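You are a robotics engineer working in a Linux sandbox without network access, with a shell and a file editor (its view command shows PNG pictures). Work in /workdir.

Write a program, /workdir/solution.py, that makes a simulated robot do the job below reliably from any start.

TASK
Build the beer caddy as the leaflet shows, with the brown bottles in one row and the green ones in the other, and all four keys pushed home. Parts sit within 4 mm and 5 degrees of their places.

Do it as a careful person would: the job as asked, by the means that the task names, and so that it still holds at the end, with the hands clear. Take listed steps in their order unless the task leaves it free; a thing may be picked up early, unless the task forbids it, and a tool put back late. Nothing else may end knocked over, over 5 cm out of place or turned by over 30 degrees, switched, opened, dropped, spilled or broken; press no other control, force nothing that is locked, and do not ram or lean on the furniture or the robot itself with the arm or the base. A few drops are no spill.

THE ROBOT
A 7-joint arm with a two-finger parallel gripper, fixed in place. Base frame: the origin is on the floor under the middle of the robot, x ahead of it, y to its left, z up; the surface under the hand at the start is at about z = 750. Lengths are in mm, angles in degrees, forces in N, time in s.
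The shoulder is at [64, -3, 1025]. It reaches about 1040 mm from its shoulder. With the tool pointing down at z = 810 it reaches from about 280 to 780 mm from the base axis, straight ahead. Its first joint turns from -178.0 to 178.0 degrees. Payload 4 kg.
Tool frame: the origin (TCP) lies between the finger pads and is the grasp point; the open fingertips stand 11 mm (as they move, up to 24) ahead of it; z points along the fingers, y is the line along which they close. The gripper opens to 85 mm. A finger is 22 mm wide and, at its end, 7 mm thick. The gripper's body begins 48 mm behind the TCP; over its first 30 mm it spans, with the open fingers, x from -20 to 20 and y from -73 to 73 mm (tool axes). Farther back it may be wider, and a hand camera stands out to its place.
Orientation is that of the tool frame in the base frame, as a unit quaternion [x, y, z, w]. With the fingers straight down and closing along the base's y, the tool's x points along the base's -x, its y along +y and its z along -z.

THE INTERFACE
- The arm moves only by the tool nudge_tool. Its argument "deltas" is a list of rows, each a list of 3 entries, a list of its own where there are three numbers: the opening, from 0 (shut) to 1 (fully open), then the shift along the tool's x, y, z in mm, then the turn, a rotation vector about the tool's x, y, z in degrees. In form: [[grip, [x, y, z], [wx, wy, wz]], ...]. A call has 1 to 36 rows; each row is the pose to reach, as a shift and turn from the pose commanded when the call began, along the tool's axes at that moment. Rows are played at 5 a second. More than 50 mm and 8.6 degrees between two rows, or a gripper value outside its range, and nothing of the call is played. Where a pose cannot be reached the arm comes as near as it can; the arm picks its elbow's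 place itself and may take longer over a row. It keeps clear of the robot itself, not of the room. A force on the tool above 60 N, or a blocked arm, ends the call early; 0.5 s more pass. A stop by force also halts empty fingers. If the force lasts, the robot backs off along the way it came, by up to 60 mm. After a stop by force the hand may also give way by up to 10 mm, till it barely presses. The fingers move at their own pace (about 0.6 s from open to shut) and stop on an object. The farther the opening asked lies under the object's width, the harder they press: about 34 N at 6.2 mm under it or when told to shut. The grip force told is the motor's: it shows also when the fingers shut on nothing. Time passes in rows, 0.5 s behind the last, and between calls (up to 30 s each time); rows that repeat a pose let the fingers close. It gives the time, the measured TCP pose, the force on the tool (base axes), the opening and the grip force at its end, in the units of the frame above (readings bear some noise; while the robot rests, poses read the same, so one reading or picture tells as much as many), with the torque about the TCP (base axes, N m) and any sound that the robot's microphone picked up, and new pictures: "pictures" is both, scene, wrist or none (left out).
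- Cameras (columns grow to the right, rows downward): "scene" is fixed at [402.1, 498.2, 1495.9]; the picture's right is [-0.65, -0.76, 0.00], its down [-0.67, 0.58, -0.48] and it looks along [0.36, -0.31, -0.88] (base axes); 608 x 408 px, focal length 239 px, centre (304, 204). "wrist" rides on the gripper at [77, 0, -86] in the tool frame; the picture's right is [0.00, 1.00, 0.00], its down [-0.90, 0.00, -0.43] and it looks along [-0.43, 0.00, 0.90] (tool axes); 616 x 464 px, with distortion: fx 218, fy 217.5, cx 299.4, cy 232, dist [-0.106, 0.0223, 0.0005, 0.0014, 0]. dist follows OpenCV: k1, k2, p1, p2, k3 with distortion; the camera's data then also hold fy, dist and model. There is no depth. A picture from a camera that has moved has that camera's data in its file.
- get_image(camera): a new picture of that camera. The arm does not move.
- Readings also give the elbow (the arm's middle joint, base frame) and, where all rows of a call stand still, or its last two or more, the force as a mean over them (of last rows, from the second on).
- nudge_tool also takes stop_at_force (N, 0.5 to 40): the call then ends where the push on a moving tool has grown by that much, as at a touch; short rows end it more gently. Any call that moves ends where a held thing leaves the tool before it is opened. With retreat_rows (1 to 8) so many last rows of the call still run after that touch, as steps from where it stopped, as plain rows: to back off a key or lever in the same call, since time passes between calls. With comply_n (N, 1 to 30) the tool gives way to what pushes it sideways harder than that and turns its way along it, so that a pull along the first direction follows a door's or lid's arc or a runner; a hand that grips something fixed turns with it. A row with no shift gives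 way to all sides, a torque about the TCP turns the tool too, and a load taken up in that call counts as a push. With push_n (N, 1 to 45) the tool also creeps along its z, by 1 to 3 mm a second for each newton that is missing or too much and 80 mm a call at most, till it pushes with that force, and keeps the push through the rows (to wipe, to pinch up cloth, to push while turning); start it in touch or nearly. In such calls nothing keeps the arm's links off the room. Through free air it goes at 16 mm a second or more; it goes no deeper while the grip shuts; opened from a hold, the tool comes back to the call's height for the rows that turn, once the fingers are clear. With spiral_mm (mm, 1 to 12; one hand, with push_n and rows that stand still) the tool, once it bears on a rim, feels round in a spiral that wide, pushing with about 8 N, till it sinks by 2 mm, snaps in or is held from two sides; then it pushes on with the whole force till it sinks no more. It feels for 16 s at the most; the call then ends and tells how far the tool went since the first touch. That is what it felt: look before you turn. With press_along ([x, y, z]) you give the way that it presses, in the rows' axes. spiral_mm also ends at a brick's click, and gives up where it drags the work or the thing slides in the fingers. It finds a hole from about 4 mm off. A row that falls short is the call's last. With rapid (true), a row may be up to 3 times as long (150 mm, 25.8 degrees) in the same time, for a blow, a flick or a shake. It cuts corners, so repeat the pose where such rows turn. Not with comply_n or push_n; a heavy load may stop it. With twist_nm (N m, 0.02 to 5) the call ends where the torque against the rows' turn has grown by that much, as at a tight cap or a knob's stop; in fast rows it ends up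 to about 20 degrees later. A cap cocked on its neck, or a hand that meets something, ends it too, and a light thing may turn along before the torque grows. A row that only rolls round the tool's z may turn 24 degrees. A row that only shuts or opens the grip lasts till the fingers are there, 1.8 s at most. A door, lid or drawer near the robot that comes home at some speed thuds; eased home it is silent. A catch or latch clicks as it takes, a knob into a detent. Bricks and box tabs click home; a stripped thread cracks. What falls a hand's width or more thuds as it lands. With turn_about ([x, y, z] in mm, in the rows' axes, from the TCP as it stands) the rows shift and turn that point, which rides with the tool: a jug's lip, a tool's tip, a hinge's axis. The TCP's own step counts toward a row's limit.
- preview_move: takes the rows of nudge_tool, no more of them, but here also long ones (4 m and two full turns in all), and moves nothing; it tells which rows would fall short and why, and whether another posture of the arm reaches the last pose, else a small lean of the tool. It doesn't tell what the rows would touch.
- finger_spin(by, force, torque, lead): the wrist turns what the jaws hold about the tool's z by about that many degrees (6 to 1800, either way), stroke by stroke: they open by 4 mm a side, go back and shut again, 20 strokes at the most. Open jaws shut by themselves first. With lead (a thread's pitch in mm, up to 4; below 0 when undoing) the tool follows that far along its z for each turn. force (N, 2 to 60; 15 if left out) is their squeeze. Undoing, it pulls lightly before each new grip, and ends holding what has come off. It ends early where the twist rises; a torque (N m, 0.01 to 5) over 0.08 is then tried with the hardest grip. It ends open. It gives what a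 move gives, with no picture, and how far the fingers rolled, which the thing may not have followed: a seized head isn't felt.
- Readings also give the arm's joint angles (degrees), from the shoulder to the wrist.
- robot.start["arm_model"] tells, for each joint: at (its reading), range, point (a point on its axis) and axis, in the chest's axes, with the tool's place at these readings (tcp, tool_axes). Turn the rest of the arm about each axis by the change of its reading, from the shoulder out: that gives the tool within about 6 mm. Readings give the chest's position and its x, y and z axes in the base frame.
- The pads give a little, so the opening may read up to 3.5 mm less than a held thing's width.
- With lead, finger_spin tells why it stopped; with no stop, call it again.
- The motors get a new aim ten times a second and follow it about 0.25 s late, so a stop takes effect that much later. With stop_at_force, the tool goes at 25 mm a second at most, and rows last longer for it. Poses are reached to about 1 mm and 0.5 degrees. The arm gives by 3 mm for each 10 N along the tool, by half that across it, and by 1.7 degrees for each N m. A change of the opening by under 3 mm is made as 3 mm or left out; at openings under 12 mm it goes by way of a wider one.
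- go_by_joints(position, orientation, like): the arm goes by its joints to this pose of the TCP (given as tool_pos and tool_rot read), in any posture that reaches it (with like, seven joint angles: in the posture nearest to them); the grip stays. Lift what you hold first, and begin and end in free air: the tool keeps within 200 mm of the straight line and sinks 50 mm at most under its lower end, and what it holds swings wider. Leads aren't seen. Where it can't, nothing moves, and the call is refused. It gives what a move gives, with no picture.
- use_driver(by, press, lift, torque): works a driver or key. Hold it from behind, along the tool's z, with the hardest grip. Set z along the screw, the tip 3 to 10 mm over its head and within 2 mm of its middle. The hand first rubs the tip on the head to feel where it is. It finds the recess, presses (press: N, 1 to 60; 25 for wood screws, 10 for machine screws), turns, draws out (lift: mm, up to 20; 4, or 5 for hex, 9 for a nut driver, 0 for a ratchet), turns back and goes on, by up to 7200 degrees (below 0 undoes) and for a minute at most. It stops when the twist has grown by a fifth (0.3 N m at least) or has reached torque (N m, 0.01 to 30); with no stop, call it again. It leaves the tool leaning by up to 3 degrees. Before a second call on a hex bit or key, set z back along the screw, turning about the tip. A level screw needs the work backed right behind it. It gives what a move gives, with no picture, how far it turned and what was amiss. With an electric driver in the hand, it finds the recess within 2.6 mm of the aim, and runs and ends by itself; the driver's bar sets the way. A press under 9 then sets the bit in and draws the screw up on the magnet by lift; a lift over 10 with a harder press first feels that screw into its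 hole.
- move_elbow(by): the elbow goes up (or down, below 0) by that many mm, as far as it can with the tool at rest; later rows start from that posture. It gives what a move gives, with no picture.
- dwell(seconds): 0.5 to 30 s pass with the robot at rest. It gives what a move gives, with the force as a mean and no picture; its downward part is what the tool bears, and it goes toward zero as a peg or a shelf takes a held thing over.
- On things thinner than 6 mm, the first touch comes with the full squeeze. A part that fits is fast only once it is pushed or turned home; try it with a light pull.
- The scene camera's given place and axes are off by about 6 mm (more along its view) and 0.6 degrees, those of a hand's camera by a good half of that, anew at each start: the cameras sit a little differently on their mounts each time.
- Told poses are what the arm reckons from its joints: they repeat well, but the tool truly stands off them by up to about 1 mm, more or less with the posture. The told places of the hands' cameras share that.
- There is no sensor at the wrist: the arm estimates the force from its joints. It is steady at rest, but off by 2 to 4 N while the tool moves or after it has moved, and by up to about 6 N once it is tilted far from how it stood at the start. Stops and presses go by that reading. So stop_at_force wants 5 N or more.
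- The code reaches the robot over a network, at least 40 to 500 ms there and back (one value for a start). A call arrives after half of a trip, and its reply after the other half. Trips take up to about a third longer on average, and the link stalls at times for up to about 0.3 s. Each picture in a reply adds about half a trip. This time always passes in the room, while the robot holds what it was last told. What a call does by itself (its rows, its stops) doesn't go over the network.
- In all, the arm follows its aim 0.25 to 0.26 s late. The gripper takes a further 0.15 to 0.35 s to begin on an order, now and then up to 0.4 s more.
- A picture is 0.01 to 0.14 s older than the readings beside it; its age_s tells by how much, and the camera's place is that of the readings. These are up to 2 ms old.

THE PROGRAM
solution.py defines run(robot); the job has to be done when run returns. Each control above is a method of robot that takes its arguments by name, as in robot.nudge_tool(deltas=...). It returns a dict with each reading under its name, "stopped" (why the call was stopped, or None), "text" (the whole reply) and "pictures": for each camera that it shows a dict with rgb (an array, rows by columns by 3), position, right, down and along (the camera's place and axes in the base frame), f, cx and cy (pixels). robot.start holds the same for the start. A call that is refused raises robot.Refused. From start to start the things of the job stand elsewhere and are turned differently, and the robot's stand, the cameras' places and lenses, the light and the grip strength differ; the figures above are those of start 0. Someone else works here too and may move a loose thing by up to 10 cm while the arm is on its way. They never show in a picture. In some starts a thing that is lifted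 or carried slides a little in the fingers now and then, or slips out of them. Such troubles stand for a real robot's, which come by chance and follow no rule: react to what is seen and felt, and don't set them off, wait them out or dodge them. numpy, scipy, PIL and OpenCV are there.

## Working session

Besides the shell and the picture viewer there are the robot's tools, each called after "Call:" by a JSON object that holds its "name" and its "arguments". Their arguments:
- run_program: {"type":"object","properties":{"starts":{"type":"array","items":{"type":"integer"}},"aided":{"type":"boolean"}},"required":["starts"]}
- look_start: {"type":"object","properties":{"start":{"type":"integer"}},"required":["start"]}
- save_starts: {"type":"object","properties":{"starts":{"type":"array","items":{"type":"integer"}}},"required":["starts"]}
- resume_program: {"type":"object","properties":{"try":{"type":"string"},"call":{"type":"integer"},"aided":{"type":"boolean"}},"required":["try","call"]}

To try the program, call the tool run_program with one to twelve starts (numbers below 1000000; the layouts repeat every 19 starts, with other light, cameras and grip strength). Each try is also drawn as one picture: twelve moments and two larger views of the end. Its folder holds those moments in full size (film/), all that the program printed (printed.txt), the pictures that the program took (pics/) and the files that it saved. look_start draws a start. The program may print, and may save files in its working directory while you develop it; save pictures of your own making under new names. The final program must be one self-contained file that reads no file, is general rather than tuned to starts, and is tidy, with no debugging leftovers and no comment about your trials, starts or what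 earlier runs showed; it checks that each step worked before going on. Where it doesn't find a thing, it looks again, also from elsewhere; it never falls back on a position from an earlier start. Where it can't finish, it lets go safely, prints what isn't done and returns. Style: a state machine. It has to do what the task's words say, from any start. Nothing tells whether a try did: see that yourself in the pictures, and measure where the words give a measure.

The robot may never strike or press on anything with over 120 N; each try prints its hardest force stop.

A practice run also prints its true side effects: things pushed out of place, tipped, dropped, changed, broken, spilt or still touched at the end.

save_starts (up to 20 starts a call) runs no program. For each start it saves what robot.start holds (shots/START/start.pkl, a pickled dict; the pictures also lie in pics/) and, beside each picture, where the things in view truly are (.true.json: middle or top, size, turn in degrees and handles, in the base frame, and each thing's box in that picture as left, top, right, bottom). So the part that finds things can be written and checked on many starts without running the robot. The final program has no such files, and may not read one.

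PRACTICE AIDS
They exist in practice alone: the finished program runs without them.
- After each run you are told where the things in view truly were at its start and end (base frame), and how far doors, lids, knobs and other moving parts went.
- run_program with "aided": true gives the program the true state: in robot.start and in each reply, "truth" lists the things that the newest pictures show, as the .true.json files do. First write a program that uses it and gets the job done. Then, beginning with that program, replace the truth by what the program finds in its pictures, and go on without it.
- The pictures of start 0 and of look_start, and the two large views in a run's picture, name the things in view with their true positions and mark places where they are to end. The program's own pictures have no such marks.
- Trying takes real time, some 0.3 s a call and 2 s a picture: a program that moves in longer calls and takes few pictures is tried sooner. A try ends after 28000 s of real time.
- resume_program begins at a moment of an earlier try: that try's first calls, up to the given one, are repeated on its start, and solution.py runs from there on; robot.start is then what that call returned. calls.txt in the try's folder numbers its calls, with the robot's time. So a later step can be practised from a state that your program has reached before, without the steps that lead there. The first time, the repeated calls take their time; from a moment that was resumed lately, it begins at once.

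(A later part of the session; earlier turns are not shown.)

```bash
cd /workdir; cat src/e_find.py
```

```text
# ---------------------------------------------------------------- finding things

class Chart:
    """Level maps of the table's surroundings, as a set of views shows them."""

    def __init__(self, views, low=(190, -750), high=(1050, 750), cell=3.0):
        self.views, self.low, self.cell = views, np.array(low, float), cell
        self.grid = np.stack(np.meshgrid(np.arange(low[0], high[0], cell), np.arange(low[1], high[1], cell)), -1)
        self.maps = {}

    def level(self, colour, z):
        if (colour, z) not in self.maps:
            points = np.dstack([self.grid, np.full(self.grid.shape[:2], z)])
            self.maps[colour, z] = evidence(self.views, colour, points, 0.04 * len(self.views)).astype(np.float32)
        return self.maps[colour, z]

    def match(self, pattern, yaw=0.0):
        """The pattern's score at each cell. A pattern lists (colour, height, weight, points in x and y)."""
        score = 0.0
        for colour, z, weight, points in pattern:
            cells = np.round(points[:, :2] @ turn(z=yaw)[:2, :2].T / self.cell).astype(int)
            half = np.abs(cells).max()
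            kernel = np.zeros((2 * half + 1, 2 * half + 1), np.float32)
            np.add.at(kernel, (cells[:, 1] + half, cells[:, 0] + half), weight / len(cells))
            score = score + cv2.filter2D(self.level(colour, z), -1, kernel, borderType=cv2.BORDER_CONSTANT)
        return score

    def peaks(self, pattern, yaws=(0.0,), count=1, apart=40.0):
        """The best places of a pattern: (score, x, y, yaw)."""
        scores = np.array([self.match(pattern, yaw) for yaw in yaws])
        best, found = scores.max(0), []
        for _ in range(count):
            row, column = np.unravel_index(best.argmax(), best.shape)
            found.append((best[row, column], *self.grid[row, column], yaws[scores[:, row, column].argmax()]))
            best[norm(self.grid - self.grid[row, column]) < apart] = -9
        return found


def outline_pattern(colour, placed, z, base, rim=12.0):
    """The cut through some shapes at a height has the colour, and a rim round it hasn't."""
    points = box(np.arange(-200, 201, 3), np.arange(-200, 201, 3), [z])
    distance = np.min([shape.distance(carry(inv(T), points)) for shape, T in placed], 0)
    return [(colour, base + z, 1.0, points[distance < 0.1]),
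            (colour, base + z, -1.0, points[(distance > 3) & (distance < 3 + rim)])]


def carry_all(poses, points):
    return points @ poses[:, :3, :3].transpose(0, 2, 1) + poses[:, None, :3, 3]


class Block:
    """A box of one material. Its spots lie all over it, each with its share of a face along that face's normal."""

    def __init__(self, colour, worth, centre, size, count):
        self.colour, self.centre, self.half = colour, np.array(centre, float), np.array(size) / 2
        steps = (np.arange(count) + 0.5) / count - 0.5
        spots = np.vstack([np.roll(box((-0.5, 0.5), steps, steps), axis, 1) for axis in range(3)])
        self.spots, self.areas = self.centre + spots * size, worth * np.trunc(2 * spots) * np.prod(size) / size / count ** 2

    def hides(self, points, sights):
        """For each line of sight, which of the points lie behind the box."""
        ends = [(self.centre + side * self.half - points) / (sights[:, None] + 1e-9) for side in (1, -1)]
        return np.maximum(np.minimum(*ends).max(2), 0) < np.maximum(*ends).min(2)


KEY_HEAD = np.array([0.0, 0.0, 33.0])
KEY_BLOCKS = Block("orange", 1.0, KEY_HEAD, (14, 22, 22), 4), Block("shank", 0.6, (0, 0, 11.5), (13, 9, 21.5), 3)


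def key_likeness(views, poses):
    """The area of a key's outline that has its colours, less the area that hasn't, in units of its head."""
    total, weight = 0.0, 0.1
    for view in views:
        sight = view.eye - carry(poses[0], KEY_HEAD)
        sights = sight / norm(sight) @ poses[:, :3, :3]
        shown = sample(view.unmasked, view.pixels(carry(poses[0], KEY_BLOCKS[0].spots))).mean() ** 2
        for block, other in (KEY_BLOCKS, KEY_BLOCKS[::-1]) if shown > 0.1 else ():
            pixels = view.pixels(carry_all(poses, block.spots))
            agreement = (2 * view.tint(block.colour, pixels) - 1) * sample(view.unmasked, pixels)
            areas = np.maximum(sights @ block.areas.T, 0) * ~other.hides(block.spots, sights)
            total = total + shown * np.sum(agreement * areas, 1) / 550
        weight += shown
    return total / weight + np.zeros(len(poses))


def likeness(views, kind, poses):
    """For each pose of a part, how well its marks show their colours (0 to 1)."""
    poses = np.asarray(poses).reshape(-1, 4, 4)
    if kind is key_kind:
        return key_likeness(views, poses)
    total = 0.0
    for colour, points in kind.marks:
        total = total + evidence(views, colour, carry_all(poses, points)).mean(1) * len(points)
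    return total / sum(len(points) for _, points in kind.marks)


def poses_from(values):
    poses = np.tile(np.eye(4), (len(values), 1, 1))
    poses[:, :3, :3], poses[:, :3, 3] = Rotation.from_rotvec(values[:, 3:], degrees=True).as_matrix(), values[:, :3]
    return poses


def settle(views, kind, pose, leeway, tries=150):
    """Varies a pose along and about the base axes till the part's colours agree best."""
    pivot = shift(*carry(pose, KEY_HEAD if kind is key_kind else kind.shape.centre))
    chance = np.random.default_rng(0)
    mean, spread = np.zeros(6), np.array(leeway, float)
    for _ in range(5):
        values = mean + spread * chance.standard_normal((tries, 6))
        best = values[np.argsort(-likeness(views, kind, pivot @ poses_from(values) @ inv(pivot) @ pose))[:tries // 12]]
        mean, spread = best.mean(0), np.minimum(1.2 * best.std(0), spread)
    pose = pivot @ screw(mean) @ inv(pivot) @ pose
    return likeness(views, kind, pose)[0], pose


def fit_pose(views, placed, pose, leeway, others=(), reaches=(5, 3, 2, 2)):
    """Fits a rigid group of shapes by its edges, shifting and turning it along and about the base axes."""
    pivot = shift(*carry(pose @ placed[0][1], placed[0][0].centre))
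    free = np.flatnonzero(leeway)

    def moved(values):
        full = np.zeros(6)
        full[free] = values
        return pivot @ screw(full) @ inv(pivot) @ pose

    fit = fit_edges(views, lambda values, _: [(shape, moved(values) @ T) for shape, T in placed],
                    np.array(leeway, float)[free], reaches, others, group=len(placed))
    fit.pose = moved(fit.values)
    return fit


def level_leeway(mm, degrees):
    return mm, mm, 0, 0, 0, degrees


def alone(shape):
    return [(shape, np.eye(4))]


def calibrate(views, floor, reaches, others=()):
    """Finds the correction of the camera's place together with the floor's pose. Returns that pose."""
    def moved(values):
        return floor @ flat(values[6], values[7], 0, values[8])

    fit = fit_edges(views, lambda values, _: [(FLOOR, moved(values))], (5, 5, 5, 0.6, 0.6, 0.6, 5, 5, 4), reaches, others,
                    mount=lambda values: screw(values[:6]), start=np.r_[unscrew(views[0].camera.mount), 0, 0, 0])
    return moved(fit.values) if fit.share > 0.3 else None


def spot_floor(chart):
    score, x, y, yaw = chart.peaks(outline_pattern("wood", alone(FLOOR), 25, TABLE), np.arange(0, 180, 4))[0]
    return flat(x, y, TABLE, yaw) if score > 0.4 else None


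def find_rack(chart):
    panels = [(kind.shape, T) for kind, T in RACK_SLOTS]
    pale = [(kind.shape, T) for kind, T in RACK_SLOTS if kind is not side_kind]
    base = TABLE + BOARD
    pattern = outline_pattern("bright", pale[:3], 50, base, 20) + outline_pattern("bright", pale[3:], 200, base, 30)
    pattern.append(("table", base, -1.0, box((-150, -135, 135, 150), np.arange(-190, 20, 10), [0])))
    pattern.append(("table", base, 1.0, box((-175, 175), np.arange(-190, 60, 10), [0])))
    score, x, y, yaw = chart.peaks(pattern, np.arange(-45, 46, 3))[0]
    fit = max((fit_pose(chart.views, panels + alone(RACK), flat(x, y, base, yaw) @ shift(y=across), level_leeway(5, 3), (),
                        (6, 4, 3, 2)) for across in (0, 5, -5, 10, -10)), key=lambda fit: fit.merit)
    return fit.pose if score > 1.0 and fit.share > 0.35 else None


def find_tray(chart):
    base = TABLE + BOARD
    xs, ys = np.arange(-150, 151, 10), np.arange(-70, 181, 10)
    pattern = outline_pattern("wood", alone(Shape(TRAY.solids[1:5])), 23, base) + [
        ("table", base, -1.0, np.vstack([box(xs, (-72, 182), [0]), box((-150, 150), ys, [0])])),
        ("table", base, 1.0, np.vstack([box(xs, (-90, 200), [0]), box((-168, 168), ys, [0])]))]
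    score, x, y, yaw = chart.peaks(pattern, np.arange(-45, 46, 3))[0]
    fit = max((fit_pose(chart.views, alone(TRAY), flat(x + dx, y + dy, base, yaw), level_leeway(4, 3), (), (4, 3, 2, 2))
               for dx, dy in ((0, 0), (5, 0), (-5, 0), (0, 5), (0, -5))), key=lambda fit: fit.merit)
    return fit.pose if score > 0.6 else None


def find_leaflet(chart):
    def band(z, xs):
        return box(xs, [LEAFLET_SLOPE * z], [0])

    wide = np.arange(-200, 201, 10)
    pattern = [("white", TABLE + 12, 1.0, band(12, wide)), ("white", TABLE, -1.0, box(wide, (-8, -16), [0])),
               ("white", TABLE + 220, 0.5, band(220, wide)), ("white", TABLE + 120, 1.0, band(120, (-202, -190, 190, 202))),
               ("white", TABLE + 120, -1.0, band(120, (-230, -220, 220, 230)))]
    score, x, y, yaw = chart.peaks(pattern, np.arange(-140, -39, 2))[0]
    return flat(x, y, TABLE, yaw) if score > 1.0 else None


def find_table(chart):
    """The room over the table's top."""
    green = cv2.morphologyEx((chart.level("table", TABLE) > 0.6).astype(np.uint8), cv2.MORPH_OPEN, np.ones((7, 7)))
    outline = cv2.approxPolyDP(cv2.convexHull(cv2.findNonZero(green)), 1.0, True)[:, 0] * chart.cell + chart.low
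    return Shape([np.array([(x, y, z) for x, y in outline for z in (0, 2 * TABLE)])])


def lying(kind, centre, yaw, roll=0.0):
    """A bottle or key on its side, with its head or neck along yaw."""
    return shift(*centre) @ turn(z=yaw) @ turn(y=90) @ turn(z=roll) @ shift(*-kind.shape.centre)


def refit_bottle(views, kind, pose, others=()):
    if tilt_of(pose) < 45:
        return fit_pose(views, alone(BOTTLE), pose, (4, 4, 0, 0, 0, 0), others, (4, 3, 2, 2))
    return fit_pose(views, alone(BOTTLE), pose, (5, 5, 4, 4, 4, 4), others, (6, 4, 3, 2))


def find_bottles(chart, world, kind, count):
    """Poses of up to `count` loose bottles of a kind, standing or lying."""
    (glass, _), (cap, _) = kind.marks
    views, starts = chart.views, []
    standing = [(cap, TABLE + 195, 1.0, circle(7, 0)), (cap, TABLE + 195, -0.7, circle(24, 0)),
                (glass, TABLE + 150, 0.7, circle(6, 0)), (glass, TABLE + 70, 0.7, circle(15, 0))]
    for _, x, y, _ in chart.peaks(standing, count=count + 3):
        starts.append(settle(views, kind, shift(x, y, world.ground((x, y, 0))), (4, 4, 0, 0, 0, 0), tries=60)[1])
    on_its_side = outline_pattern(glass, [(BOTTLE, lying(kind, (0, 0, 0), 0))], 0, TABLE + 30)
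    for _, x, y, yaw in chart.peaks(on_its_side, np.arange(0, 360, 10), 3, 70):
        starts.append(settle(views, kind, lying(kind, (x, y, world.ground((x, y, 0)) + 27.6), yaw), (3, 3, 3, 3, 3, 3))[1])
    offers = []
    for start in starts:
        fit = refit_bottle(views, kind, start)
        offers.append((likeness(views, kind, fit.pose)[0] * min(fit.share, fit.count / 250), fit.pose))
    found, axis = [], box([0], [0], np.arange(20, 181, 10))
    taken = [(t.shape, t.pose) for t in world.built()] + world.fixtures()
    for score, pose in sorted(offers, key=lambda offer: -offer[0]):
        free = all(shape.distance(carry(inv(T) @ pose, axis)).min() > 4 for shape, T in taken + found)
        if score > 0.2 and free and len(found) < count:
            found.append((BOTTLE, pose))
    return [pose for _, pose in found]


def fit_key(views, world, head):
    """Tries the ways a key can rest or lean near a point, and returns the best score and pose."""
    ground, offers = world.ground(head), []
    others = [(shape, T) for shape, T in world.bodies() if shape is not KEY]
    rests = [(np.eye(4), ground + 33, 180), (turn(y=90), ground + 7, 360), (turn(x=90), ground + 11, 360),
             (turn(x=180), ground + 11, 180)]
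    if ground > TABLE and norm(carry(world.tray, SOCKETS)[:, :2] - head[:2]).min() < 12:
        rests[0] = np.eye(4), ground + SOCKET_TOP + 11, 180

    def offer(start, search, leeway, handicap):
        fit = fit_pose(views, alone(KEY), settle(views, key_kind, start, search)[1], leeway, others, (2, 1.5))
        gap = Space([(shape, T) for shape, T in others if shape is not TRAY or handicap]).clearance(carry(fit.pose, KEY.surface), 9)
        handicap += 0.04 * max(0, -1 - gap, (gap - 2) * (handicap > 0)) + 0.1 * (fit.pose[2, 2] < -0.7)
        offers.append((0.7 * likeness(views, key_kind, fit.pose)[0] + 0.5 * fit.share - handicap, fit.pose))

    def orange_spot(heights):
        around, lump = box(np.arange(-14, 15, 2), np.arange(-14, 15, 2), heights), box((-6, 6), (-6, 6), (-6, 6))
        spots = around + (head[0], head[1], 0)
        return spots[(evidence(views, "orange", spots[:, None] + lump).mean(1) - 0.004 * norm(around[:, :2])).argmax()]

    for rest, z, period in rests:
        x, y, _ = orange_spot([z])
        tried = [flat(x + dx, y + dy, z, yaw) @ rest @ shift(*-KEY_HEAD)
                 for yaw in range(0, period, 15) for dx in (-2, 0, 2) for dy in (-2, 0, 2)]
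        offer(tried[likeness(views, key_kind, tried).argmax()], level_leeway(1.5, 8), level_leeway(1.5, 6), 0.0)
    turns = poses_from(np.c_[np.zeros((1500, 3)), Rotation.random(1500, 0).as_rotvec(degrees=True)])
    tried = shift(*orange_spot(np.arange(TABLE + 7, ground + 40, 2))) @ turns @ shift(*-KEY_HEAD)
    leaning = [*tried[np.argsort(-likeness(views, key_kind, tried))[:5]]]
    for start in leaning + [pose for _, pose in sorted(offers, key=lambda offer: -offer[0])[:3]]:
        offer(start, (2, 2, 3, 12, 12, 12), (1.5, 1.5, 1.5, 6, 6, 6), 0.07)
    return max(offers, key=lambda offer: offer[0])


def find_keys(chart, world, count):
    """Poses of up to `count` loose keys."""
    offers = []
    for z in TABLE + np.arange(8, 45, 9):
        pattern = [("orange", z, 1.0, circle(4, 0, 6)), ("orange", z, -1.0, circle(21, 0, 16))]
        offers += [(score, np.array([x, y, z])) for score, x, y, _ in chart.peaks(pattern, count=8, apart=18)]
    found, tried = [], [carry(t.pose, KEY_HEAD) for t in world.built(key_kind)]
    for score, head in sorted(offers, key=lambda offer: -offer[0]):
        if score > 0.55 and all(norm((head - other) * (1, 1, 0.4)) > 17 for other in tried) and len(found) <= count:
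            fit, pose = fit_key(chart.views, world, head)
            if all(norm(carry(pose, KEY_HEAD) - other) > 12 for other in tried):
                found.append((score + fit, pose))
            tried += [head, carry(pose, KEY_HEAD)]
    return [pose for _, pose in sorted(found, key=lambda offer: -offer[0])[:count]]


def refit(views, world, thing):
    """Fits a loose part near its last pose. The fit's `found` tells whether the part is there."""
    others = world.bodies([thing])
    resting = np.abs(thing.pose[2, :3]).max() > 0.999
    if thing.kind in BOTTLES:
        fit = refit_bottle(views, thing.kind, thing.pose, others)
    elif thing.kind is key_kind:
        leeway = level_leeway(2, 5) if resting else (1.5, 1.5, 1, 3, 3, 3)
        fit = fit_pose(views, alone(KEY), thing.pose, leeway, others, (4, 3, 2, 2))
    else:
        leeway = level_leeway(3, 1.5) if resting else (2, 2, 1, 1, 1, 1)
        fit = fit_pose(views, alone(thing.shape), thing.pose, leeway, others, (6, 4, 3, 2))
    fit.found = fit.share > (0.4 if thing.kind in BOTTLES else 0.5) and fit.count > 12
    return fit


class Sighting:
    """The edges of a held part, just where a picture shows them, in the tool's frame.

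    Later pictures tell how the part has moved about the spot where the pads bear on it. Of the six `values` of that
    move, the even ones are a slide and a swivel between the pads, and the odd ones the fingers' play.
    """

    def __init__(self, view, kind, held, width, others):
        shape, eye = BOTTLE_CLOSE_UP if kind in BOTTLES else kind.shape, carry(inv(view.tool), view.eye)
        pads = box(np.arange(-10.5, 11), (width / 2 - 0.5, 0.5 - width / 2), fingertip(width) - np.arange(0.5, 38))
        gaps = shape.distance(carry(inv(held), pads))
        self.pivot = shift(*pads[gaps < max(gaps.min(), -0.4) + 0.3].mean(0))
        self.looseness = 3 if kind in BOTTLES else 1
        self.values, self.downs = np.zeros(6), []
        self.note_down(view)

        points, ways = shape.edges(carry(inv(held), eye))
        points, ways = carry(held, points), ways @ held[:3, :3].T
        pixels = view.pixels(carry(view.tool, points))
        along = view.pixels(carry(view.tool, points + ways)) - pixels
        level = np.abs(along[:, 0]) > np.abs(along[:, 1])
        kept = ~shape.hides(carry(inv(held), eye), carry(inv(held), points)) & ~fingers(width + 1).hides(eye, points)
        lengthwise = kept & ~level & view.frames(pixels) & view.past_palm(points)
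        every = 1 + lengthwise.sum() // 70
        kept = kept & level | lengthwise & (np.cumsum(lengthwise) % every == 0)
        weights = shape.spacing * np.where(level, 5.5 / width, 0.085 * every * norm(along))
        self.points, ways, self.level, weights = points[kept], ways[kept], level[kept], weights[kept]

        shown = ~np.any([body.hides(carry(inv(T), view.eye), carry(inv(T) @ view.tool, self.points)) for body, T in others], 0)
        self.weights = weights * shown
        offset = self.locate(view, box(*[np.arange(-2, 2.1, 0.4)] * 2, np.arange(-1, 1.1, 0.2)),
                             lambda moves: 0.5 * norm(moves / (0.9, 0.9, 0.4)) ** 2)[0]
        self.play = self.pose(offset * (0, 1, 0, 1, 0, 1))
        points = carry(view.tool @ self.pose(offset), self.points)
        pixels, _, contrast = find_edges(view, points, ways @ view.tool[:3, :3].T, 1.5)
        shown &= view.frames(pixels) & view.past_palm(carry(inv(view.tool), points))
        clear = shown & (contrast > 7)
        points[clear] = (view.eye + view.rays(pixels) * norm(points - view.eye)[:, None])[clear]
        self.points, self.weights = carry(inv(view.tool), points), weights * np.select([clear, shown], [1, 0.4], 0.7)

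    def note_down(self, view):
        self.downs.append(np.arctan2(-view.tool[2, 0], -view.tool[2, 2]))

    def pose(self, values):
        return self.pivot @ screw(values) @ inv(self.pivot)

    def locate(self, view, moves, cost):
        """Breeds the likeliest values from a list of moves between the pads, each of which has its cost. Returns them
        with the share of the edges that the picture bears out."""
        def agreement(values, which=slice(None)):
            points = carry_all(self.pivot @ poses_from(values) @ inv(self.pivot), self.points[which])
            pixels = view.pixels(carry(view.tool, points))
            weights = self.weights[which] * (view.frames(pixels) & view.past_palm(points))
            return np.sum(weights * (view.on_edge(pixels, self.level[which]) - 0.45), 1), weights.sum(1)

        chance, jitter = np.random.default_rng(len(self.downs)), np.array([0.5, 0.7, 0.7, 0.2, 0.4, 0.3])
        first = np.zeros((len(moves), 6))
        first[:, ::2] = moves
        values = first = first[np.argsort(cost(moves) - agreement(first, self.level)[0])[:400]]
        merits = np.full(len(values), -np.inf)
        for keep, scale in ((400, 1), (200, 0.5), (100, 0.4), (40, 0.3), (1, 0.15)):
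            tried = chance.choice(first if scale >= 0.5 else values, 1200)
            tried[:, 1::2] = chance.choice(values[:20], 1200)[:, 1::2]
            tried += scale * jitter * chance.standard_normal(tried.shape)
            values = np.vstack([values, tried])
            merits = np.r_[merits, agreement(tried)[0] - cost(tried[:, ::2]) - 0.5 * norm((tried / jitter)[:, 1::2]) ** 2]
            best = np.argsort(-merits)[:keep]
            values, merits = values[best], merits[best]
        score, weight = agreement(values)
        return values[0], 0.45 + score[0] / (weight[0] + 1)

    def follow(self, view):
        """How the part has moved since the last look, whether that was a slide, and the share of its edges that the
        picture bears out. A slide goes downward, as that was at some time since the part was taken."""
        self.note_down(view)
        low, high = min(self.downs), max(self.downs)

        def cost(moves):
            length, way, swivel = norm(moves[:, :2]), np.arctan2(*moves.T[:2]), moves[:, 2] / self.looseness
            aside = length * np.sin(np.minimum(np.abs(way - np.clip(way, low, high)), np.pi / 2))
            return 1.7 * np.log1p((length ** 2 + swivel ** 2) / 0.3) + 0.5 * (aside / (0.4 + 0.07 * length)) ** 2 + swivel ** 2 / 50

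        length, way, swivel = box(np.arange(0, 26, 0.6), np.linspace(low, high, 1 + int((high - low) / 0.2)),
                                  np.arange(-8 * self.looseness, 8 * self.looseness, 0.4)).T
        before = self.values
        moves = np.vstack([np.c_[length * np.sin(way), length * np.cos(way), swivel], [before[::2]] * 30])
        self.values, share = self.locate(view, moves, lambda moves: np.minimum(cost(moves - before[::2]), cost(moves) + 2))
        slid = norm((self.values - before)[::2]) > 1.2
        if not slid:
            self.values[::2] = before[::2]
        return self.pose(self.values) @ inv(self.pose(before)), slid, share


def fit_with_caddy(views, world, thing, place, leeway, starts=((0, 0, 0, 0, 0, 0),), pushes=()):
    """Fits six values of a part, whose pose is place(values, view, caddy, sway), together with the caddy's pose, the
    handle's sway and the lean of each end. Of several starts for the part, and for how far the caddy was pushed
    along its length, the one that the pictures bear out best wins."""
    built = [t for t in world.built() if t is not thing and t.kind not in BOTTLES]
    ends, others = world.built(end_kind), world.bodies(built + [thing])

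    def caddy(values):
        return levelled(world.floor.pose) @ flat(*values[6:10]), world.sway + values[10]

    def layout(values, view):
        pose, sway = caddy(values)
        leans = {end: turn(x=lean) for end, lean in zip(ends, values[11:])}
        return [(thing.shape, place(values[:6], view, pose, sway))] + [
            (t.shape, pose @ swayed(t.seat, sway) @ leans.get(t, np.eye(4))) for t in built]

    def fit_from(part, push=0, sway=0):
        start = np.r_[part, push, 0, 0, 0, sway, np.zeros(len(ends))]
        fit = fit_edges(views, lambda values, view: layout(values + start, view),
                        np.r_[leeway, 3, 3, 0.5, 1.5, 2, [0.3] * len(ends)], (6, 4, 3, 2, 2), others)
        fit.values = fit.values + start
        fit.caddy, fit.sway = caddy(fit.values)
        fit.merit -= (5 + norm(start)) * start.any()
        return fit

    fits = [fit_from(start) for start in starts] + [fit_from(starts[0], push) for push in pushes]
    if any(t.kind is handle_kind for t in built):
        fits += [fit_from(starts[0], 0, sway) for sway in (3, -3, 6, -6, 9, -9, 12, -12)]
    return max(fits, key=lambda fit: fit.merit)


def fit_hold(view, world, thing, held, leeway, pushes=()):
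    """Fits a part's pose in the hand, close to where it is thought to be."""
    fit = fit_with_caddy([view], world, thing, lambda values, *_: view.tool @ screw(values) @ held,
                         leeway * np.array([1.5, 0.3, 1.2, 0.2, 0.6, 0.3]), pushes=pushes)
    fit.held = screw(fit.values[:6]) @ held
    return fit


def fit_seat(views, world, thing, along):
    """Fits how far a part is off its seat, in the caddy's axes; it may have stopped short on its way along a direction.
    The fit's `error` is that as a share of what the task allows."""
    def place(values, _, caddy, sway):
        seat = swayed(thing.seat, world.sway if thing.kind is handle_kind else sway)
        pivot = shift(*carry(seat, thing.shape.centre))
        return caddy @ pivot @ screw(values) @ inv(pivot) @ seat

    shortfalls = (0, 3, -3, 6, -6, 10) if thing.kind is handle_kind else (0, 4, 8, 14, 22)
    starts = [np.r_[-short * along, 0, 0, 0] for short in shortfalls]
    starts += [np.array([0, -12.5 * side, -2.5, 27 * side, 0, 0]) for side in (1, -1) if thing.kind is long_kind]
    fit = fit_with_caddy(views, world, thing, place, (2, 2, 2, 1.5, 1.5, 1.5), starts)
    fit.pose = place(fit.values[:6], None, fit.caddy, fit.sway)
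    fit.error = max(norm(fit.values[:3]) / 4, norm(fit.values[3:6]) / 5)
    if thing.kind is handle_kind:
        fit.error = max(norm(fit.values[1:3]) / 4, norm(fit.values[3:6]) / 3)
    return fit


def locate_caddy(chart, world):
    """Finds what is built so far, where it was or elsewhere."""
    placed = [(t.shape, swayed(t.seat, world.sway)) for t in world.built() if t.kind not in BOTTLES]
    others, before = world.bodies(world.things), levelled(world.floor.pose)
    pattern = outline_pattern("wood", alone(FLOOR), 25, TABLE) if len(placed) < 5 else []
    for z in (100, 200) if len(placed) > 1 else ():
        pattern += outline_pattern("bright", [(END, t.seat) for t in world.built(end_kind)], z, TABLE, 25)
    spots = chart.peaks(pattern, np.arange(0, 360 if len(placed) == 2 else 180, 4), 3)
    starts = [before] + [flat(x, y, TABLE, yaw + spin) for _, x, y, yaw in spots for spin in (0, 180)]
    fits = [fit_pose(chart.views, placed, T, level_leeway(4, 3), others, (8, 6, 4, 3, 2)) for T in starts
            if len(placed) == 1 or abs(wrap(yaw_of(T) - yaw_of(before))) < 90]
    best = max(fits, key=lambda fit: fit.share)
    if best.share > 0.3:
        world.set_caddy(min((best.pose @ spin for spin in floor_kind.symmetries),
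                            key=lambda T: abs(wrap(yaw_of(T) - yaw_of(before)))))
    return best.share > 0.3


def find_panel(chart, world, thing):
    """The pose of a loose panel or of the handle, or None."""
    others = world.bodies([thing])
    fits = [fit_pose(chart.views, alone(thing.shape), thing.pose @ shift(x, y), level_leeway(2, 0.5), others, (3, 2, 2))
            for x in (0, 5, -5, 10, -10, 16, -16) for y in (0, 5, -5)]
    best = max(fits, key=lambda fit: fit.merit)
    return best.pose if best.share > 0.4 else None


def take_stock(chart, world):
    """Finds the loose bottles and keys anew."""
    world.things = [t for t in world.things if t.seat is not None or t.kind not in BOTTLES + (key_kind,)]
    for kind in BOTTLES:
        world.things += [Thing(kind, T) for T in find_bottles(chart, world, kind, 3 - len(world.built(kind)))]
    hiding = [(t.shape, t.pose) for t in world.things if t.kind in BOTTLES]
    hiding += [(LEAFLET, world.leaflet)] * (world.leaflet is not None)
    uncovered = Chart([view.ignoring(hiding) for view in chart.views])
    world.things += [Thing(key_kind, T) for T in find_keys(uncovered, world, 4 - len(world.built(key_kind)))]
```

```bash
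cd /workdir; cat src/d_kinds.py src/b_parts.py src/f_arm.py
```

```text
# ---------------------------------------------------------------- kinds of parts, and the world

class Kind:
    """A sort of part: its shape, points (colour, points) by which it is known, and the turns that leave it the same."""

    def __init__(self, name, shape, marks, spins=(0, 180)):
        self.name, self.shape, self.marks = name, shape, marks
        self.symmetries = [turn(z=spin) for spin in spins]
        self.grasps = []


def bottle_kind(name, glass, cap):
    body = np.vstack([circle(r, z, 6) for r, z in ((23, 8), (23, 55), (23, 100), (14, 130), (9, 160), (9, 178))])
    return Kind(name, BOTTLE, [(glass, body), (cap, circle(10, 190, 8))], range(0, 360, 15))


floor_kind = Kind("floor", FLOOR, [("wood", np.vstack([box((-90, -30, 30, 90), (-56, -20, 20, 56), [25]),
                                                       box((-130, 130), (-24, 24), [25])]))])
end_kind = Kind("end", END, [("bright", np.vstack([box((-78, -45, 45, 78), [0], (40, 68)), box((-45, 45), [0], [130]),
                                                   box((-28, 0, 28), [0], (170, 215)), box((-18, 18), [0], [258])]))])
side_kind = Kind("side", SIDE, [("paint", box((-116, -88, 88, 116), [0], (46, 60, 76)))])
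long_kind = Kind("long divider", LONG, [("bright", box((-90, -65, -45, -20, 20, 45, 65, 90), [0], (40, 61)))])
short_kind = Kind("short divider", SHORT, [("bright", box((-57, -35, -12, 12, 35, 57), [0], (36, 56)))])
handle_kind = Kind("handle", HANDLE, [("walnut", box((-130, -95, -55, -20, 20, 55, 95, 130), (-7, 7), [13]))])
key_kind = Kind("key", KEY, [("orange", box((-4, 4), (-7, 7), (26, 40)))])
brown_kind = bottle_kind("brown bottle", "amber", "gold")
green_kind = bottle_kind("green bottle", "pale ale", "white")
BOTTLES = (brown_kind, green_kind)

RACK_SLOTS = ([(short_kind, shift(x, RACK_PITCH)) for x in (-80, 80)]
              + [(kind, shift(y=-RACK_PITCH * row))
                 for row, kind in enumerate((long_kind, side_kind, side_kind, end_kind, end_kind))])
HANDLE_REST = shift(z=12)


class Grasp:
    """The tool's pose in a part's frame, given by the middle of the fingertips when the part rests as `rest` says.
    A rough one serves for stopovers only."""

    def __init__(self, tip, heading, pitch, width, cost, gap=8.0, rough=False, rest=np.eye(4)):
        self.hold = inv(rest) @ hand_pose(tip, heading, pitch) @ shift(z=-fingertip(width))
        self.width, self.cost, self.rough = width, cost, rough
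        self.opening = int(min(width + 2 * gap, 85))

    def depth(self, shape):
        """How far the part reaches in between the pads, where 5 mm of their width bear on it."""
        back = np.arange(0.5, 24)
        pads = box((self.width / 2 - 0.3, 0.3 - self.width / 2), np.arange(-10.5, 11), fingertip(self.width) - back)[:, (1, 0, 2)]
        borne = (shape.distance(carry(self.hold, pads)) < 0).reshape(2, -1, len(back)).sum(1) >= 5
        return np.max(back * borne, 1).min()


def edge_grasps(z, width, xs, gap=8.0):
    """Grasps of a panel's top edge. From the first of the places along it, the camera sees the panel's corners best."""
    return [Grasp((x, 0, z), 0, pitch, width, abs(x - xs[0]) / 20 + abs(pitch) / 12, gap) for x in xs for pitch in PITCHES]


def key_grasps():
    """Grasps across either side of the head: in its middle, and keeping off the planes of one face and of the shoulder.
    Rough ones take a key that stands on its head or lies in a tight spot, across or from end to end."""
    grasps = []

    def add(tip, lean, width, cost, rest, gap=6.0, rough=False):
        pair = [Grasp(tip, 180, lean, width, cost, gap, rough, rest), Grasp(tip, 0, -lean, width, cost + 0.2, gap, rough, rest)]
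        depth = pair[0].depth(KEY)
        for grasp in pair if depth > 3 else ():
            grasp.cost += 4 * ramp(depth, 7.5, 3)
            grasps.append(grasp)

    for upright, width, half in ((np.eye(4), 22, 7), (turn(z=90), 14, 11)):
        for lean in (0, 15, 25, 32, 40, 50, 60, 70, 80, 90):
            sin, cos = np.sin(np.radians(lean)), np.cos(np.radians(lean))
            add((2.5 - half + 11 * cos, 0, 24.5 + 11 * sin), lean, width, 0.6, upright)
            if lean < 45:
                add((-7 * sin, 0, 33 - 7 * cos), lean, width, 0.0, upright)
        for lean in (125, 140, 160, 180):
            sin, cos = np.sin(np.radians(lean)), np.cos(np.radians(lean))
            add((2.5 - half - 11 * cos, 0, 41.5 - 11 * sin), lean, width, 1.5, upright, rough=True)
        for above, gap in itertools.product((2.5, 9.5 if half == 7 else 12.5), (6, 3.5)):
            cost = 2 + (6 - gap) / 2 + above / 8
            for lean, z in itertools.product((70, 90, 110), (26, 33, 40)):
                out = above - half + 11 * abs(np.cos(np.radians(lean)))
                add((out, 0, z), lean, width, cost + abs(z - 33) / 10, upright, gap, True)
            for lean in (0, 15, -15):
                across = turn(z=90) @ turn(y=-90) @ shift(z=-22) @ upright
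                add((0, 0, above - half + 11 * abs(np.sin(np.radians(lean)))), lean, 44, cost + 1, across, gap, True)
    return grasps


PITCHES = (0, 12, -12, 24, -24, 36, -36)
floor_kind.grasps = [Grasp((x + 12 * way * np.sin(np.radians(pitch)), 0, 10), 90 - 90 * way, pitch, 60, abs(pitch) / 15)
                     for x in (-117, 117) for way in (1, -1) for pitch in PITCHES]
end_kind.grasps = [Grasp((x + 19 * np.sin(np.radians(pitch)), 0, z - 19 * np.cos(np.radians(pitch))), 0, pitch, 12,
                         abs(pitch) / 15 + cost) for x, z, cost in ((0, 249, 0), (-13, 255, 1), (13, 255, 1)) for pitch in PITCHES]
side_kind.grasps = edge_grasps(52, 9, (62, 0))
long_kind.grasps = edge_grasps(41, 6, (0, 15, -15))
short_kind.grasps = edge_grasps(38, 6, (-19, 19), 5.0)
BEHIND_MIDDLE = [Grasp((-28 + pitch / 5, 0, -1), 0, pitch, 22, abs(pitch - 24) / 5) for pitch in (0, 12, 18, 24, 30)]
NEAR_TIP = [Grasp((-70, 0, -1), heading, 0, 22, cost) for heading, cost in ((0, 0), (180, 0.5))]
handle_kind.grasps = BEHIND_MIDDLE + NEAR_TIP
key_kind.grasps = key_grasps()
BY_THE_NECK = [Grasp((14 * np.sin(np.radians(pitch)), 0, 176 - 14 * np.cos(np.radians(pitch))), 0, pitch, 28, cost, 12)
               for pitch, cost in ((12, 0), (0, 0.6), (24, 0.8), (36, 1.8), (-12, 3))]
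brown_kind.grasps = green_kind.grasps = BY_THE_NECK + [
    Grasp((-12 * np.sin(np.radians(lean)), 0, 78 - 12 * np.cos(np.radians(lean))), 0, -lean, 55, 3, 12)
    for lean in (60, 75, 90, 105, 120)]


class Thing:
    """A part and where it is; once built in, `seat` is its pose on the caddy's floor."""

    def __init__(self, kind, pose):
        self.kind, self.shape, self.pose, self.seat = kind, kind.shape, pose, None

    @property
    def middle(self):
        return carry(self.pose, self.shape.centre)


def swayed(seat, sway):
    """A seat on the caddy's floor, when the handle and its keys stand `sway` off the middle."""
    return shift(x=sway) @ seat if seat[2, 3] > 200 else seat


class World:
    def __init__(self):
        self.rack = self.tray = self.leaflet = self.floor = self.site = self.table = None
        self.things, self.sway = [], 0.0

    def fixtures(self):
        found = [(RACK, self.rack), (TRAY, self.tray), (LEAFLET, self.leaflet), (PEDESTAL, np.eye(4))]
        return [(shape, T) for shape, T in found if T is not None]

    def bodies(self, without=()):
        return self.fixtures() + [(t.shape, t.pose) for t in self.things if t not in without]

    def loose(self, kind=None):
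        return [t for t in self.things if t.seat is None and kind in (None, t.kind)]

    def built(self, kind=None):
        return [t for t in self.things if t.seat is not None and kind in (None, t.kind)]

    def astray(self):
        """Whether the bare floor has yet to be taken to the site."""
        apart = norm(carry(self.floor.pose, FLOOR.corners)[:, None] - carry(self.site, FLOOR.corners)).min(1).max()
        return len(self.built()) == 1 and bool(apart > 10)

    def set_caddy(self, pose, sway=None):
        self.sway = self.sway if sway is None else sway
        for thing in self.built():
            thing.pose = pose @ swayed(thing.seat, self.sway)

    def ground(self, point):
        """The height of the table or board under a point."""
        for shape, T in ((RACK, self.rack), (TRAY, self.tray)):
            if T is not None:
                local = carry(inv(T), point)[:2]
                if np.all((local > shape.low[:2]) & (local < shape.high[:2])):
                    return TABLE + BOARD
        return TABLE


# ---------------------------------------------------------------- the parts
# Each part stands on its origin, with x along its length and z up.

def frame(xs, ys, zs, hole_xs, hole_ys):
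    """A flat box with an upright hole."""
    return [box((xs[0], hole_xs[0]), ys, zs), box((hole_xs[1], xs[1]), ys, zs),
            box(hole_xs, (ys[0], hole_ys[0]), zs), box(hole_xs, (hole_ys[1], ys[1]), zs)]


def tapered(x0, x1, ys, zs, bevel):
    return np.vstack([box([x0], ys, zs), box([x1], (ys[0] + bevel, ys[1] - bevel), (zs[0] + bevel, zs[1] - bevel))])


FLOOR = Shape(
    mirrored([box((-96, 96), (3.5, 62), (14, 26)), box((-96, 96), (44, 60), (0, 14))], 1)
    + [box((-96, 96), (-3.5, 3.5), (14, 21))]
    + mirrored(frame((96, 133), (-30, 30), (14, 26), (108, 123), (-5.5, 5.5))
               + [tapered(133, 136, (-30, 30), (14, 26), 2)], 0))

END = Shape(
    [box((-30.5, 30.5), (-6, 6), (0, 13.5)), box((-30.5, 30.5), (-6, 6), (26.5, 75))]
    + mirrored([box((30.5, 86), (-6, 6), (0, 75)),
                plate([(72.5, 75), (86, 75), (86, 115), (74.5, 115), (72.5, 113)], 12),
                plate([(0, 75), (62.5, 75), (62.5, 113), (60.5, 115), (0, 115)], 12),
                plate([(11.5, 115), (56, 115), (27, 260), (19, 268), (11.5, 268)], 12)], 0)
    + [box((-11.5, 11.5), (-6, 6), (115, 237.6)), box((-11.5, 11.5), (-6, 6), (254.6, 268))])
SIDE = Shape([box((-122, 122), (-4.5, 4.5), (40, 80)), box((-95.5, 95.5), (-4.5, 4.5), (0, 40))]
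             + mirrored([box((108.5, 122), (-4.5, 4.5), (0, 40))], 0))
LONG = Shape([np.vstack([box((-95, 95), (-3, 3), (3, 35)), box((-93, 93), (-1.5, 1.5), [0])]),
              plate([(-28.5, 35), (28.5, 35), (28.5, 63), (26.5, 65), (-26.5, 65), (-28.5, 63)], 6)]
             + mirrored([plate([(35.5, 35), (95, 35), (95, 65), (37.5, 65), (35.5, 63)], 6)], 0))
SHORT = Shape([box((-62, 62), (-3, 3), (30, 60))]
              + mirrored([plate([(3.5, 30), (62, 30), (62, 2), (60, 0), (5.5, 0), (3.5, 2)], 6)], 0))
HANDLE = Shape([box((-108, 108), (-11, 11), (0, 16))]
               + mirrored([box((108, 123), (5.5, 11), (0, 16)), box((108, 123), (-11, -5.5), (0, 16)),
                           box((123, 133), (-11, 11), (0, 16)), tapered(133, 136, (-11, 11), (0, 16), 2)], 0))
KEY = Shape([np.vstack([box((-6.7, 6.7), (-5, 5), [22]), box((-7, 7), (-5, 5), [2.5]), box((-5, 5), (-3, 3), [0])]),
             box((-7, 7), (-11, 11), (22, 44))], 2.0)
BOTTLE = Round([(27.6, 0, 27.6, 105), (27.6, 105, 13, 150), (13, 150, 13, 186), (14, 186, 14, 191)],
               [(27.6, 0), (14, 191)])
BOTTLE_CLOSE_UP = Round(BOTTLE.cones, [(27.6, 0), (27.6, 105), (14, 186), (14, 191)])

RACK_PITCH = 44.0
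RACK = Shape([box((-158, 158), (-196, 66), (-BOARD, 0))]
             + [box((x - reach, x + reach), (RACK_PITCH * row + side * (half + 0.5), RACK_PITCH * row + side * (half + 8.5)),
                    (0, 22))
                for x, row, half, reach in ((-80, 1, 3, 45), (80, 1, 3, 45), (0, 0, 3, 65), (0, -1, 4.5, 65),
                                            (0, -2, 4.5, 65), (0, -3, 6, 65), (0, -4, 6, 65)) for side in (1, -1)])
SOCKETS = np.array([(x, -54.0, 0.0) for x in (-120, -40, 40, 120)])
SOCKET_TOP = 24.0
TRAY = Shape([box((-158, 158), (-80, 190), (-BOARD, 0))]
             + [box((x - 11.5, x + 11.5), (y - 14, y + 14), (0, SOCKET_TOP)) for x, y, _ in SOCKETS]
             + mirrored([box((65, 75), (-19, 19), (0, 12))] + mirrored([box((65, 75), (11.5, 19), (12, 26))], 1), 0))
LEAFLET_SLOPE = 0.65
LEAFLET = Shape([box((-213, 213), (-3, 200), (0, 6)),
                 np.vstack([box((-213, 213), (-3, 170), [0]), box((-213, 213), (158, 170), [252])])])
PEDESTAL = Shape([box((-150, 150), (-110, 110), (0, 1100))])


# ---------------------------------------------------------------- the hand (tool frame)

def fingertip(opening):
    """How far the fingertips stand ahead of the TCP."""
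    return -32.8 + np.sqrt(57.5 ** 2 - (opening / 2 - 5.5) ** 2)


def link(a, b, radius, half_width):
    """A bar between two points in y and z."""
    ends = np.vstack([circle(radius, 0, 6)[:, :2] + end for end in (a, b)])
    return np.array([(x, y, z) for x in (-half_width, half_width) for y, z in ends[ConvexHull(ends).vertices]])


PALM_EDGE = np.array([8.0, 0.0, -49.0])
WRIST = Shape([box((-20, 20), (-22, 22), (-78, -49)), np.vstack([box((-20, 20), (-38, 38), (-78, -64)), circle(38, -104, 8)]),
               np.vstack([circle(39, -104, 8), circle(39, -230, 8)]),
               np.vstack([circle(41, -230, 8), circle(60, -290, 8), circle(60, -365, 8)]),
               box((-53, -30), (-16, 16), (-118, -84)), box((35, 80), (-45, 45), (-170, -135)),
               box((35, 98), (-13, 13), (-135, -105)), box((65, 98), (-13, 13), (-105, -83))], 4.0)


@functools.lru_cache(maxsize=None)
def fingers(opening):
    half, tip = opening / 2, fingertip(opening)
    swing = np.radians(33.2) - np.arcsin((half - 5.5) / 57.5)
    knuckle = 30.6 + 31.7 * np.cos(swing), -83.5 + 31.7 * np.sin(swing)
    inner, outer = (half + 7.5, tip - 44.5), (half + 25.5, tip - 51)
    return Shape(mirrored([box((-11, 11), (half, half + 7.5), (tip - 38, tip)),
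                           np.vstack([box((-8, 8), (half + 7, half + 12), [tip - 6]),
                                      box((-8, 8), (half + 7, half + 14), [tip - 38])]),
                           link(inner, outer, 7, 13), link((13.2, -77.5), inner, 6, 18.5),
                           link(knuckle, outer, 7, 13.5), link((30.6, -83.5), knuckle, 7, 13.5)], 1), 2.0)


@functools.lru_cache(maxsize=None)
def hand_points(opening):
    return np.vstack([fingers(opening).surface, WRIST.surface])


# ---------------------------------------------------------------- the arm

SHOULDER = np.array([60.0, 0.0, 1025.0])
UPPER_ARM, FOREARM, HAND_LENGTH = 420.8, 314.3, 309.5
ROLL_LIMIT = 168.0
FULL_OPENING = 85.0


def joint_angles(T):
    """The joint angles of the elbow-up arm at a tool pose, and the room that it has to its reach (about degrees)."""
    wrist = T[:3, 3] - HAND_LENGTH * T[:3, 2] - SHOULDER
    reach = min((norm(wrist) - 242) / 2, (722 - norm(wrist)) / 2, (norm(wrist[:2]) - 150) / 2)
    span = np.clip(norm(wrist), 242, 722)
    bend = np.arccos((span ** 2 - UPPER_ARM ** 2 - FOREARM ** 2) / (2 * UPPER_ARM * FOREARM))
    lean = np.arccos(wrist[2] / norm(wrist)) - np.arcsin(FOREARM * np.sin(bend) / span)
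    R = (turn(z=bearing(wrist)) @ turn(y=np.degrees(lean + bend)))[:3, :3].T @ T[:3, :3] * (-1, -1, 1)
    return np.degrees([np.arctan2(wrist[1], wrist[0]), lean, 0.0, bend, -np.arctan2(R[1, 2], R[0, 2]),
                       np.arccos(np.clip(R[2, 2], -1, 1)), -np.arctan2(R[2, 1], -R[2, 0])]), reach


def posture(T):
    """For the elbow-up arm at a tool pose: room to its limits (about degrees), the last joint's angle, the elbow."""
    (swing, lean, _, _, twist, nod, roll), reach = joint_angles(T)
    swing, lean = np.radians([swing, lean])
    elbow = SHOULDER + UPPER_ARM * np.array([np.sin(lean) * np.cos(swing), np.sin(lean) * np.sin(swing), np.cos(lean)])
    return min(reach, 140 - abs(twist), nod - 10, 114 - nod), roll, elbow


def reach_room(poses, roll=None):
    """The least room to the arm's limits along some poses. Given the last joint's angle now, the first pose is the
    present one, and the way is only asked not to lead farther beyond a limit than that is."""
    least, allowance = 99.0, None
    for T in poses:
        room, angle, _ = posture(T)
        start = roll is not None and allowance is None
        roll = angle if roll is None else roll + wrap(angle - roll)
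        rooms = np.array([room, ROLL_LIMIT - abs(roll)])
        if allowance is None:
            allowance = np.maximum(0.0, 6.0 - rooms) * start
        least = min(least, np.min(rooms + allowance))
        if least < 0:
            break
    return least


def blend(A, B, fractions, winding=0):
    """Poses between A and B. The turn about the upright takes `winding` extra rounds."""
    change = Rotation.from_matrix(B[:3, :3] @ A[:3, :3].T).as_quat()
    roll = wrap(2 * np.degrees(np.arctan2(change[2], change[3]))) + 360 * winding
    rest = unscrew(inv(turn(z=roll) @ A) @ B)[3:]
    poses = []
    for f in fractions:
        T = turn(z=roll * f) @ A @ turn(*rest * f)
        T[:3, 3] = A[:3, 3] + f * (B[:3, 3] - A[:3, 3])
        poses.append(T)
    return poses


def leg(A, B, step=40.0, winding=0, degrees=8.0):
    """Evenly spaced poses from A (left out) to B, no farther apart than a row may be."""
    probe = blend(A, B, (0.0, 0.01), winding)
    angle = 100 * norm(unscrew(inv(probe[0]) @ probe[1])[3:])
    count = max(1, int(np.ceil(max(norm(B[:3, 3] - A[:3, 3]) / step, angle / degrees) - 1e-6)))
    return blend(A, B, np.arange(1, count + 1) / count, winding)


def chain(poses, step):
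    return poses[:1] + [T for A, B in zip(poses, poses[1:]) for T in leg(A, B, step)]


class Arm:
    """Moves the tool to poses in the base frame, and keeps the newest readings.

    Rows count from the commanded pose, which the robot doesn't tell; `aim` is a running estimate of it.
    """

    def __init__(self, robot):
        self.robot, self.camera = robot, Camera()
        self.opening = FULL_OPENING
        self.read(robot.start)
        self.forget_aim()
        self.camera.place = inv(self.pose) @ self.view().told

    def read(self, reply):
        self.reply = reply
        self.pose = shift(*reply["tool_pos"])
        self.pose[:3, :3] = Rotation.from_quat(reply["tool_rot"]).as_matrix()
        self.force = np.array(reply["ft_force"], float)
        self.width = float(reply["gripper_width"])
        self.roll = float(reply["joint angles"][-1])

    def forget_aim(self):
        self.aim, self.doubt = self.pose.copy(), np.array([3.0, 0.4]) ** 2

    def learn_aim(self):
        """Draws the estimate toward the measured pose; for a tool that touches nothing."""
        gain = self.doubt / (self.doubt + np.array([0.4, 0.08]) ** 2)
        self.aim = self.aim @ screw(np.repeat(gain, 3) * unscrew(inv(self.aim) @ self.pose))
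        self.doubt = (1 - gain) * self.doubt + np.array([0.15, 0.02]) ** 2

    def play(self, poses, opening=None, free=False, **options):
        """Plays the poses as rows. Returns False if the arm was stopped or fell short."""
        if opening is not None:
            self.opening = float(np.clip(opening, 0, FULL_OPENING))
        for first in range(0, len(poses), 36):
            batch = poses[first:first + 36]
            rows = [unscrew(inv(self.aim) @ T) for T in batch]
            self.read(self.robot.nudge_tool(
                deltas=[[self.opening / FULL_OPENING, row[:3].tolist(), row[3:].tolist()] for row in rows],
                pictures="none", **options))
            self.fell_short = "out of reach" in self.reply["text"]
            if self.reply["stopped"] or self.fell_short:
                self.forget_aim()
                return False
            self.doubt[0] += self.doubt[1] * np.radians(norm(rows[-1][:3])) ** 2
            self.aim = batch[-1].copy()
        if free:
            self.learn_aim()
        return True

    def move(self, *goals, step=40.0, **options):
        return self.play(chain([self.aim, *goals], step)[1:] + [goals[-1]], **options)

    def lift_elbow(self):
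        """The elbow sinks sideways as the hand rolls; this brings it back up."""
        sag = posture(self.pose)[2][2] - self.reply["elbow"][2]
        if sag > 35:
            self.read(self.robot.move_elbow(by=float(sag)))
            self.doubt += np.array([0.7, 0.1]) ** 2
            self.learn_aim()

    def twisted(self):
        """Whether the upper arm is bent back over the first joint, or the wrist is flipped; both limit the reach."""
        angles = self.reply["joint angles"]
        return abs(wrap(angles[0] - joint_angles(self.pose)[0][0])) > 75 or angles[5] < 0

    def untwist(self, height):
        goal = hand_pose((*self.aim[:2, 3] * 480 / norm(self.aim[:2, 3]), height), bearing(self.aim[:3, 3]) - 90)
        self.read(self.robot.go_by_joints(position=goal[:3, 3].tolist(), like=joint_angles(goal)[0].tolist(),
                                          orientation=Rotation.from_matrix(goal[:3, :3]).as_quat().tolist()))
        self.forget_aim()

    def give(self, force):
        """How far the arm gives way to a force."""
        along = self.pose[:3, 2]
        return 0.15 * (force + along * (along @ force))

    def grip(self, opening):
        self.play([self.aim], opening)
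        self.doubt[0] += 1.0

    def view(self):
        return View(self.robot.get_image(camera="wrist")["pictures"]["wrist"], self.camera, self.pose.copy(), self.width)
```

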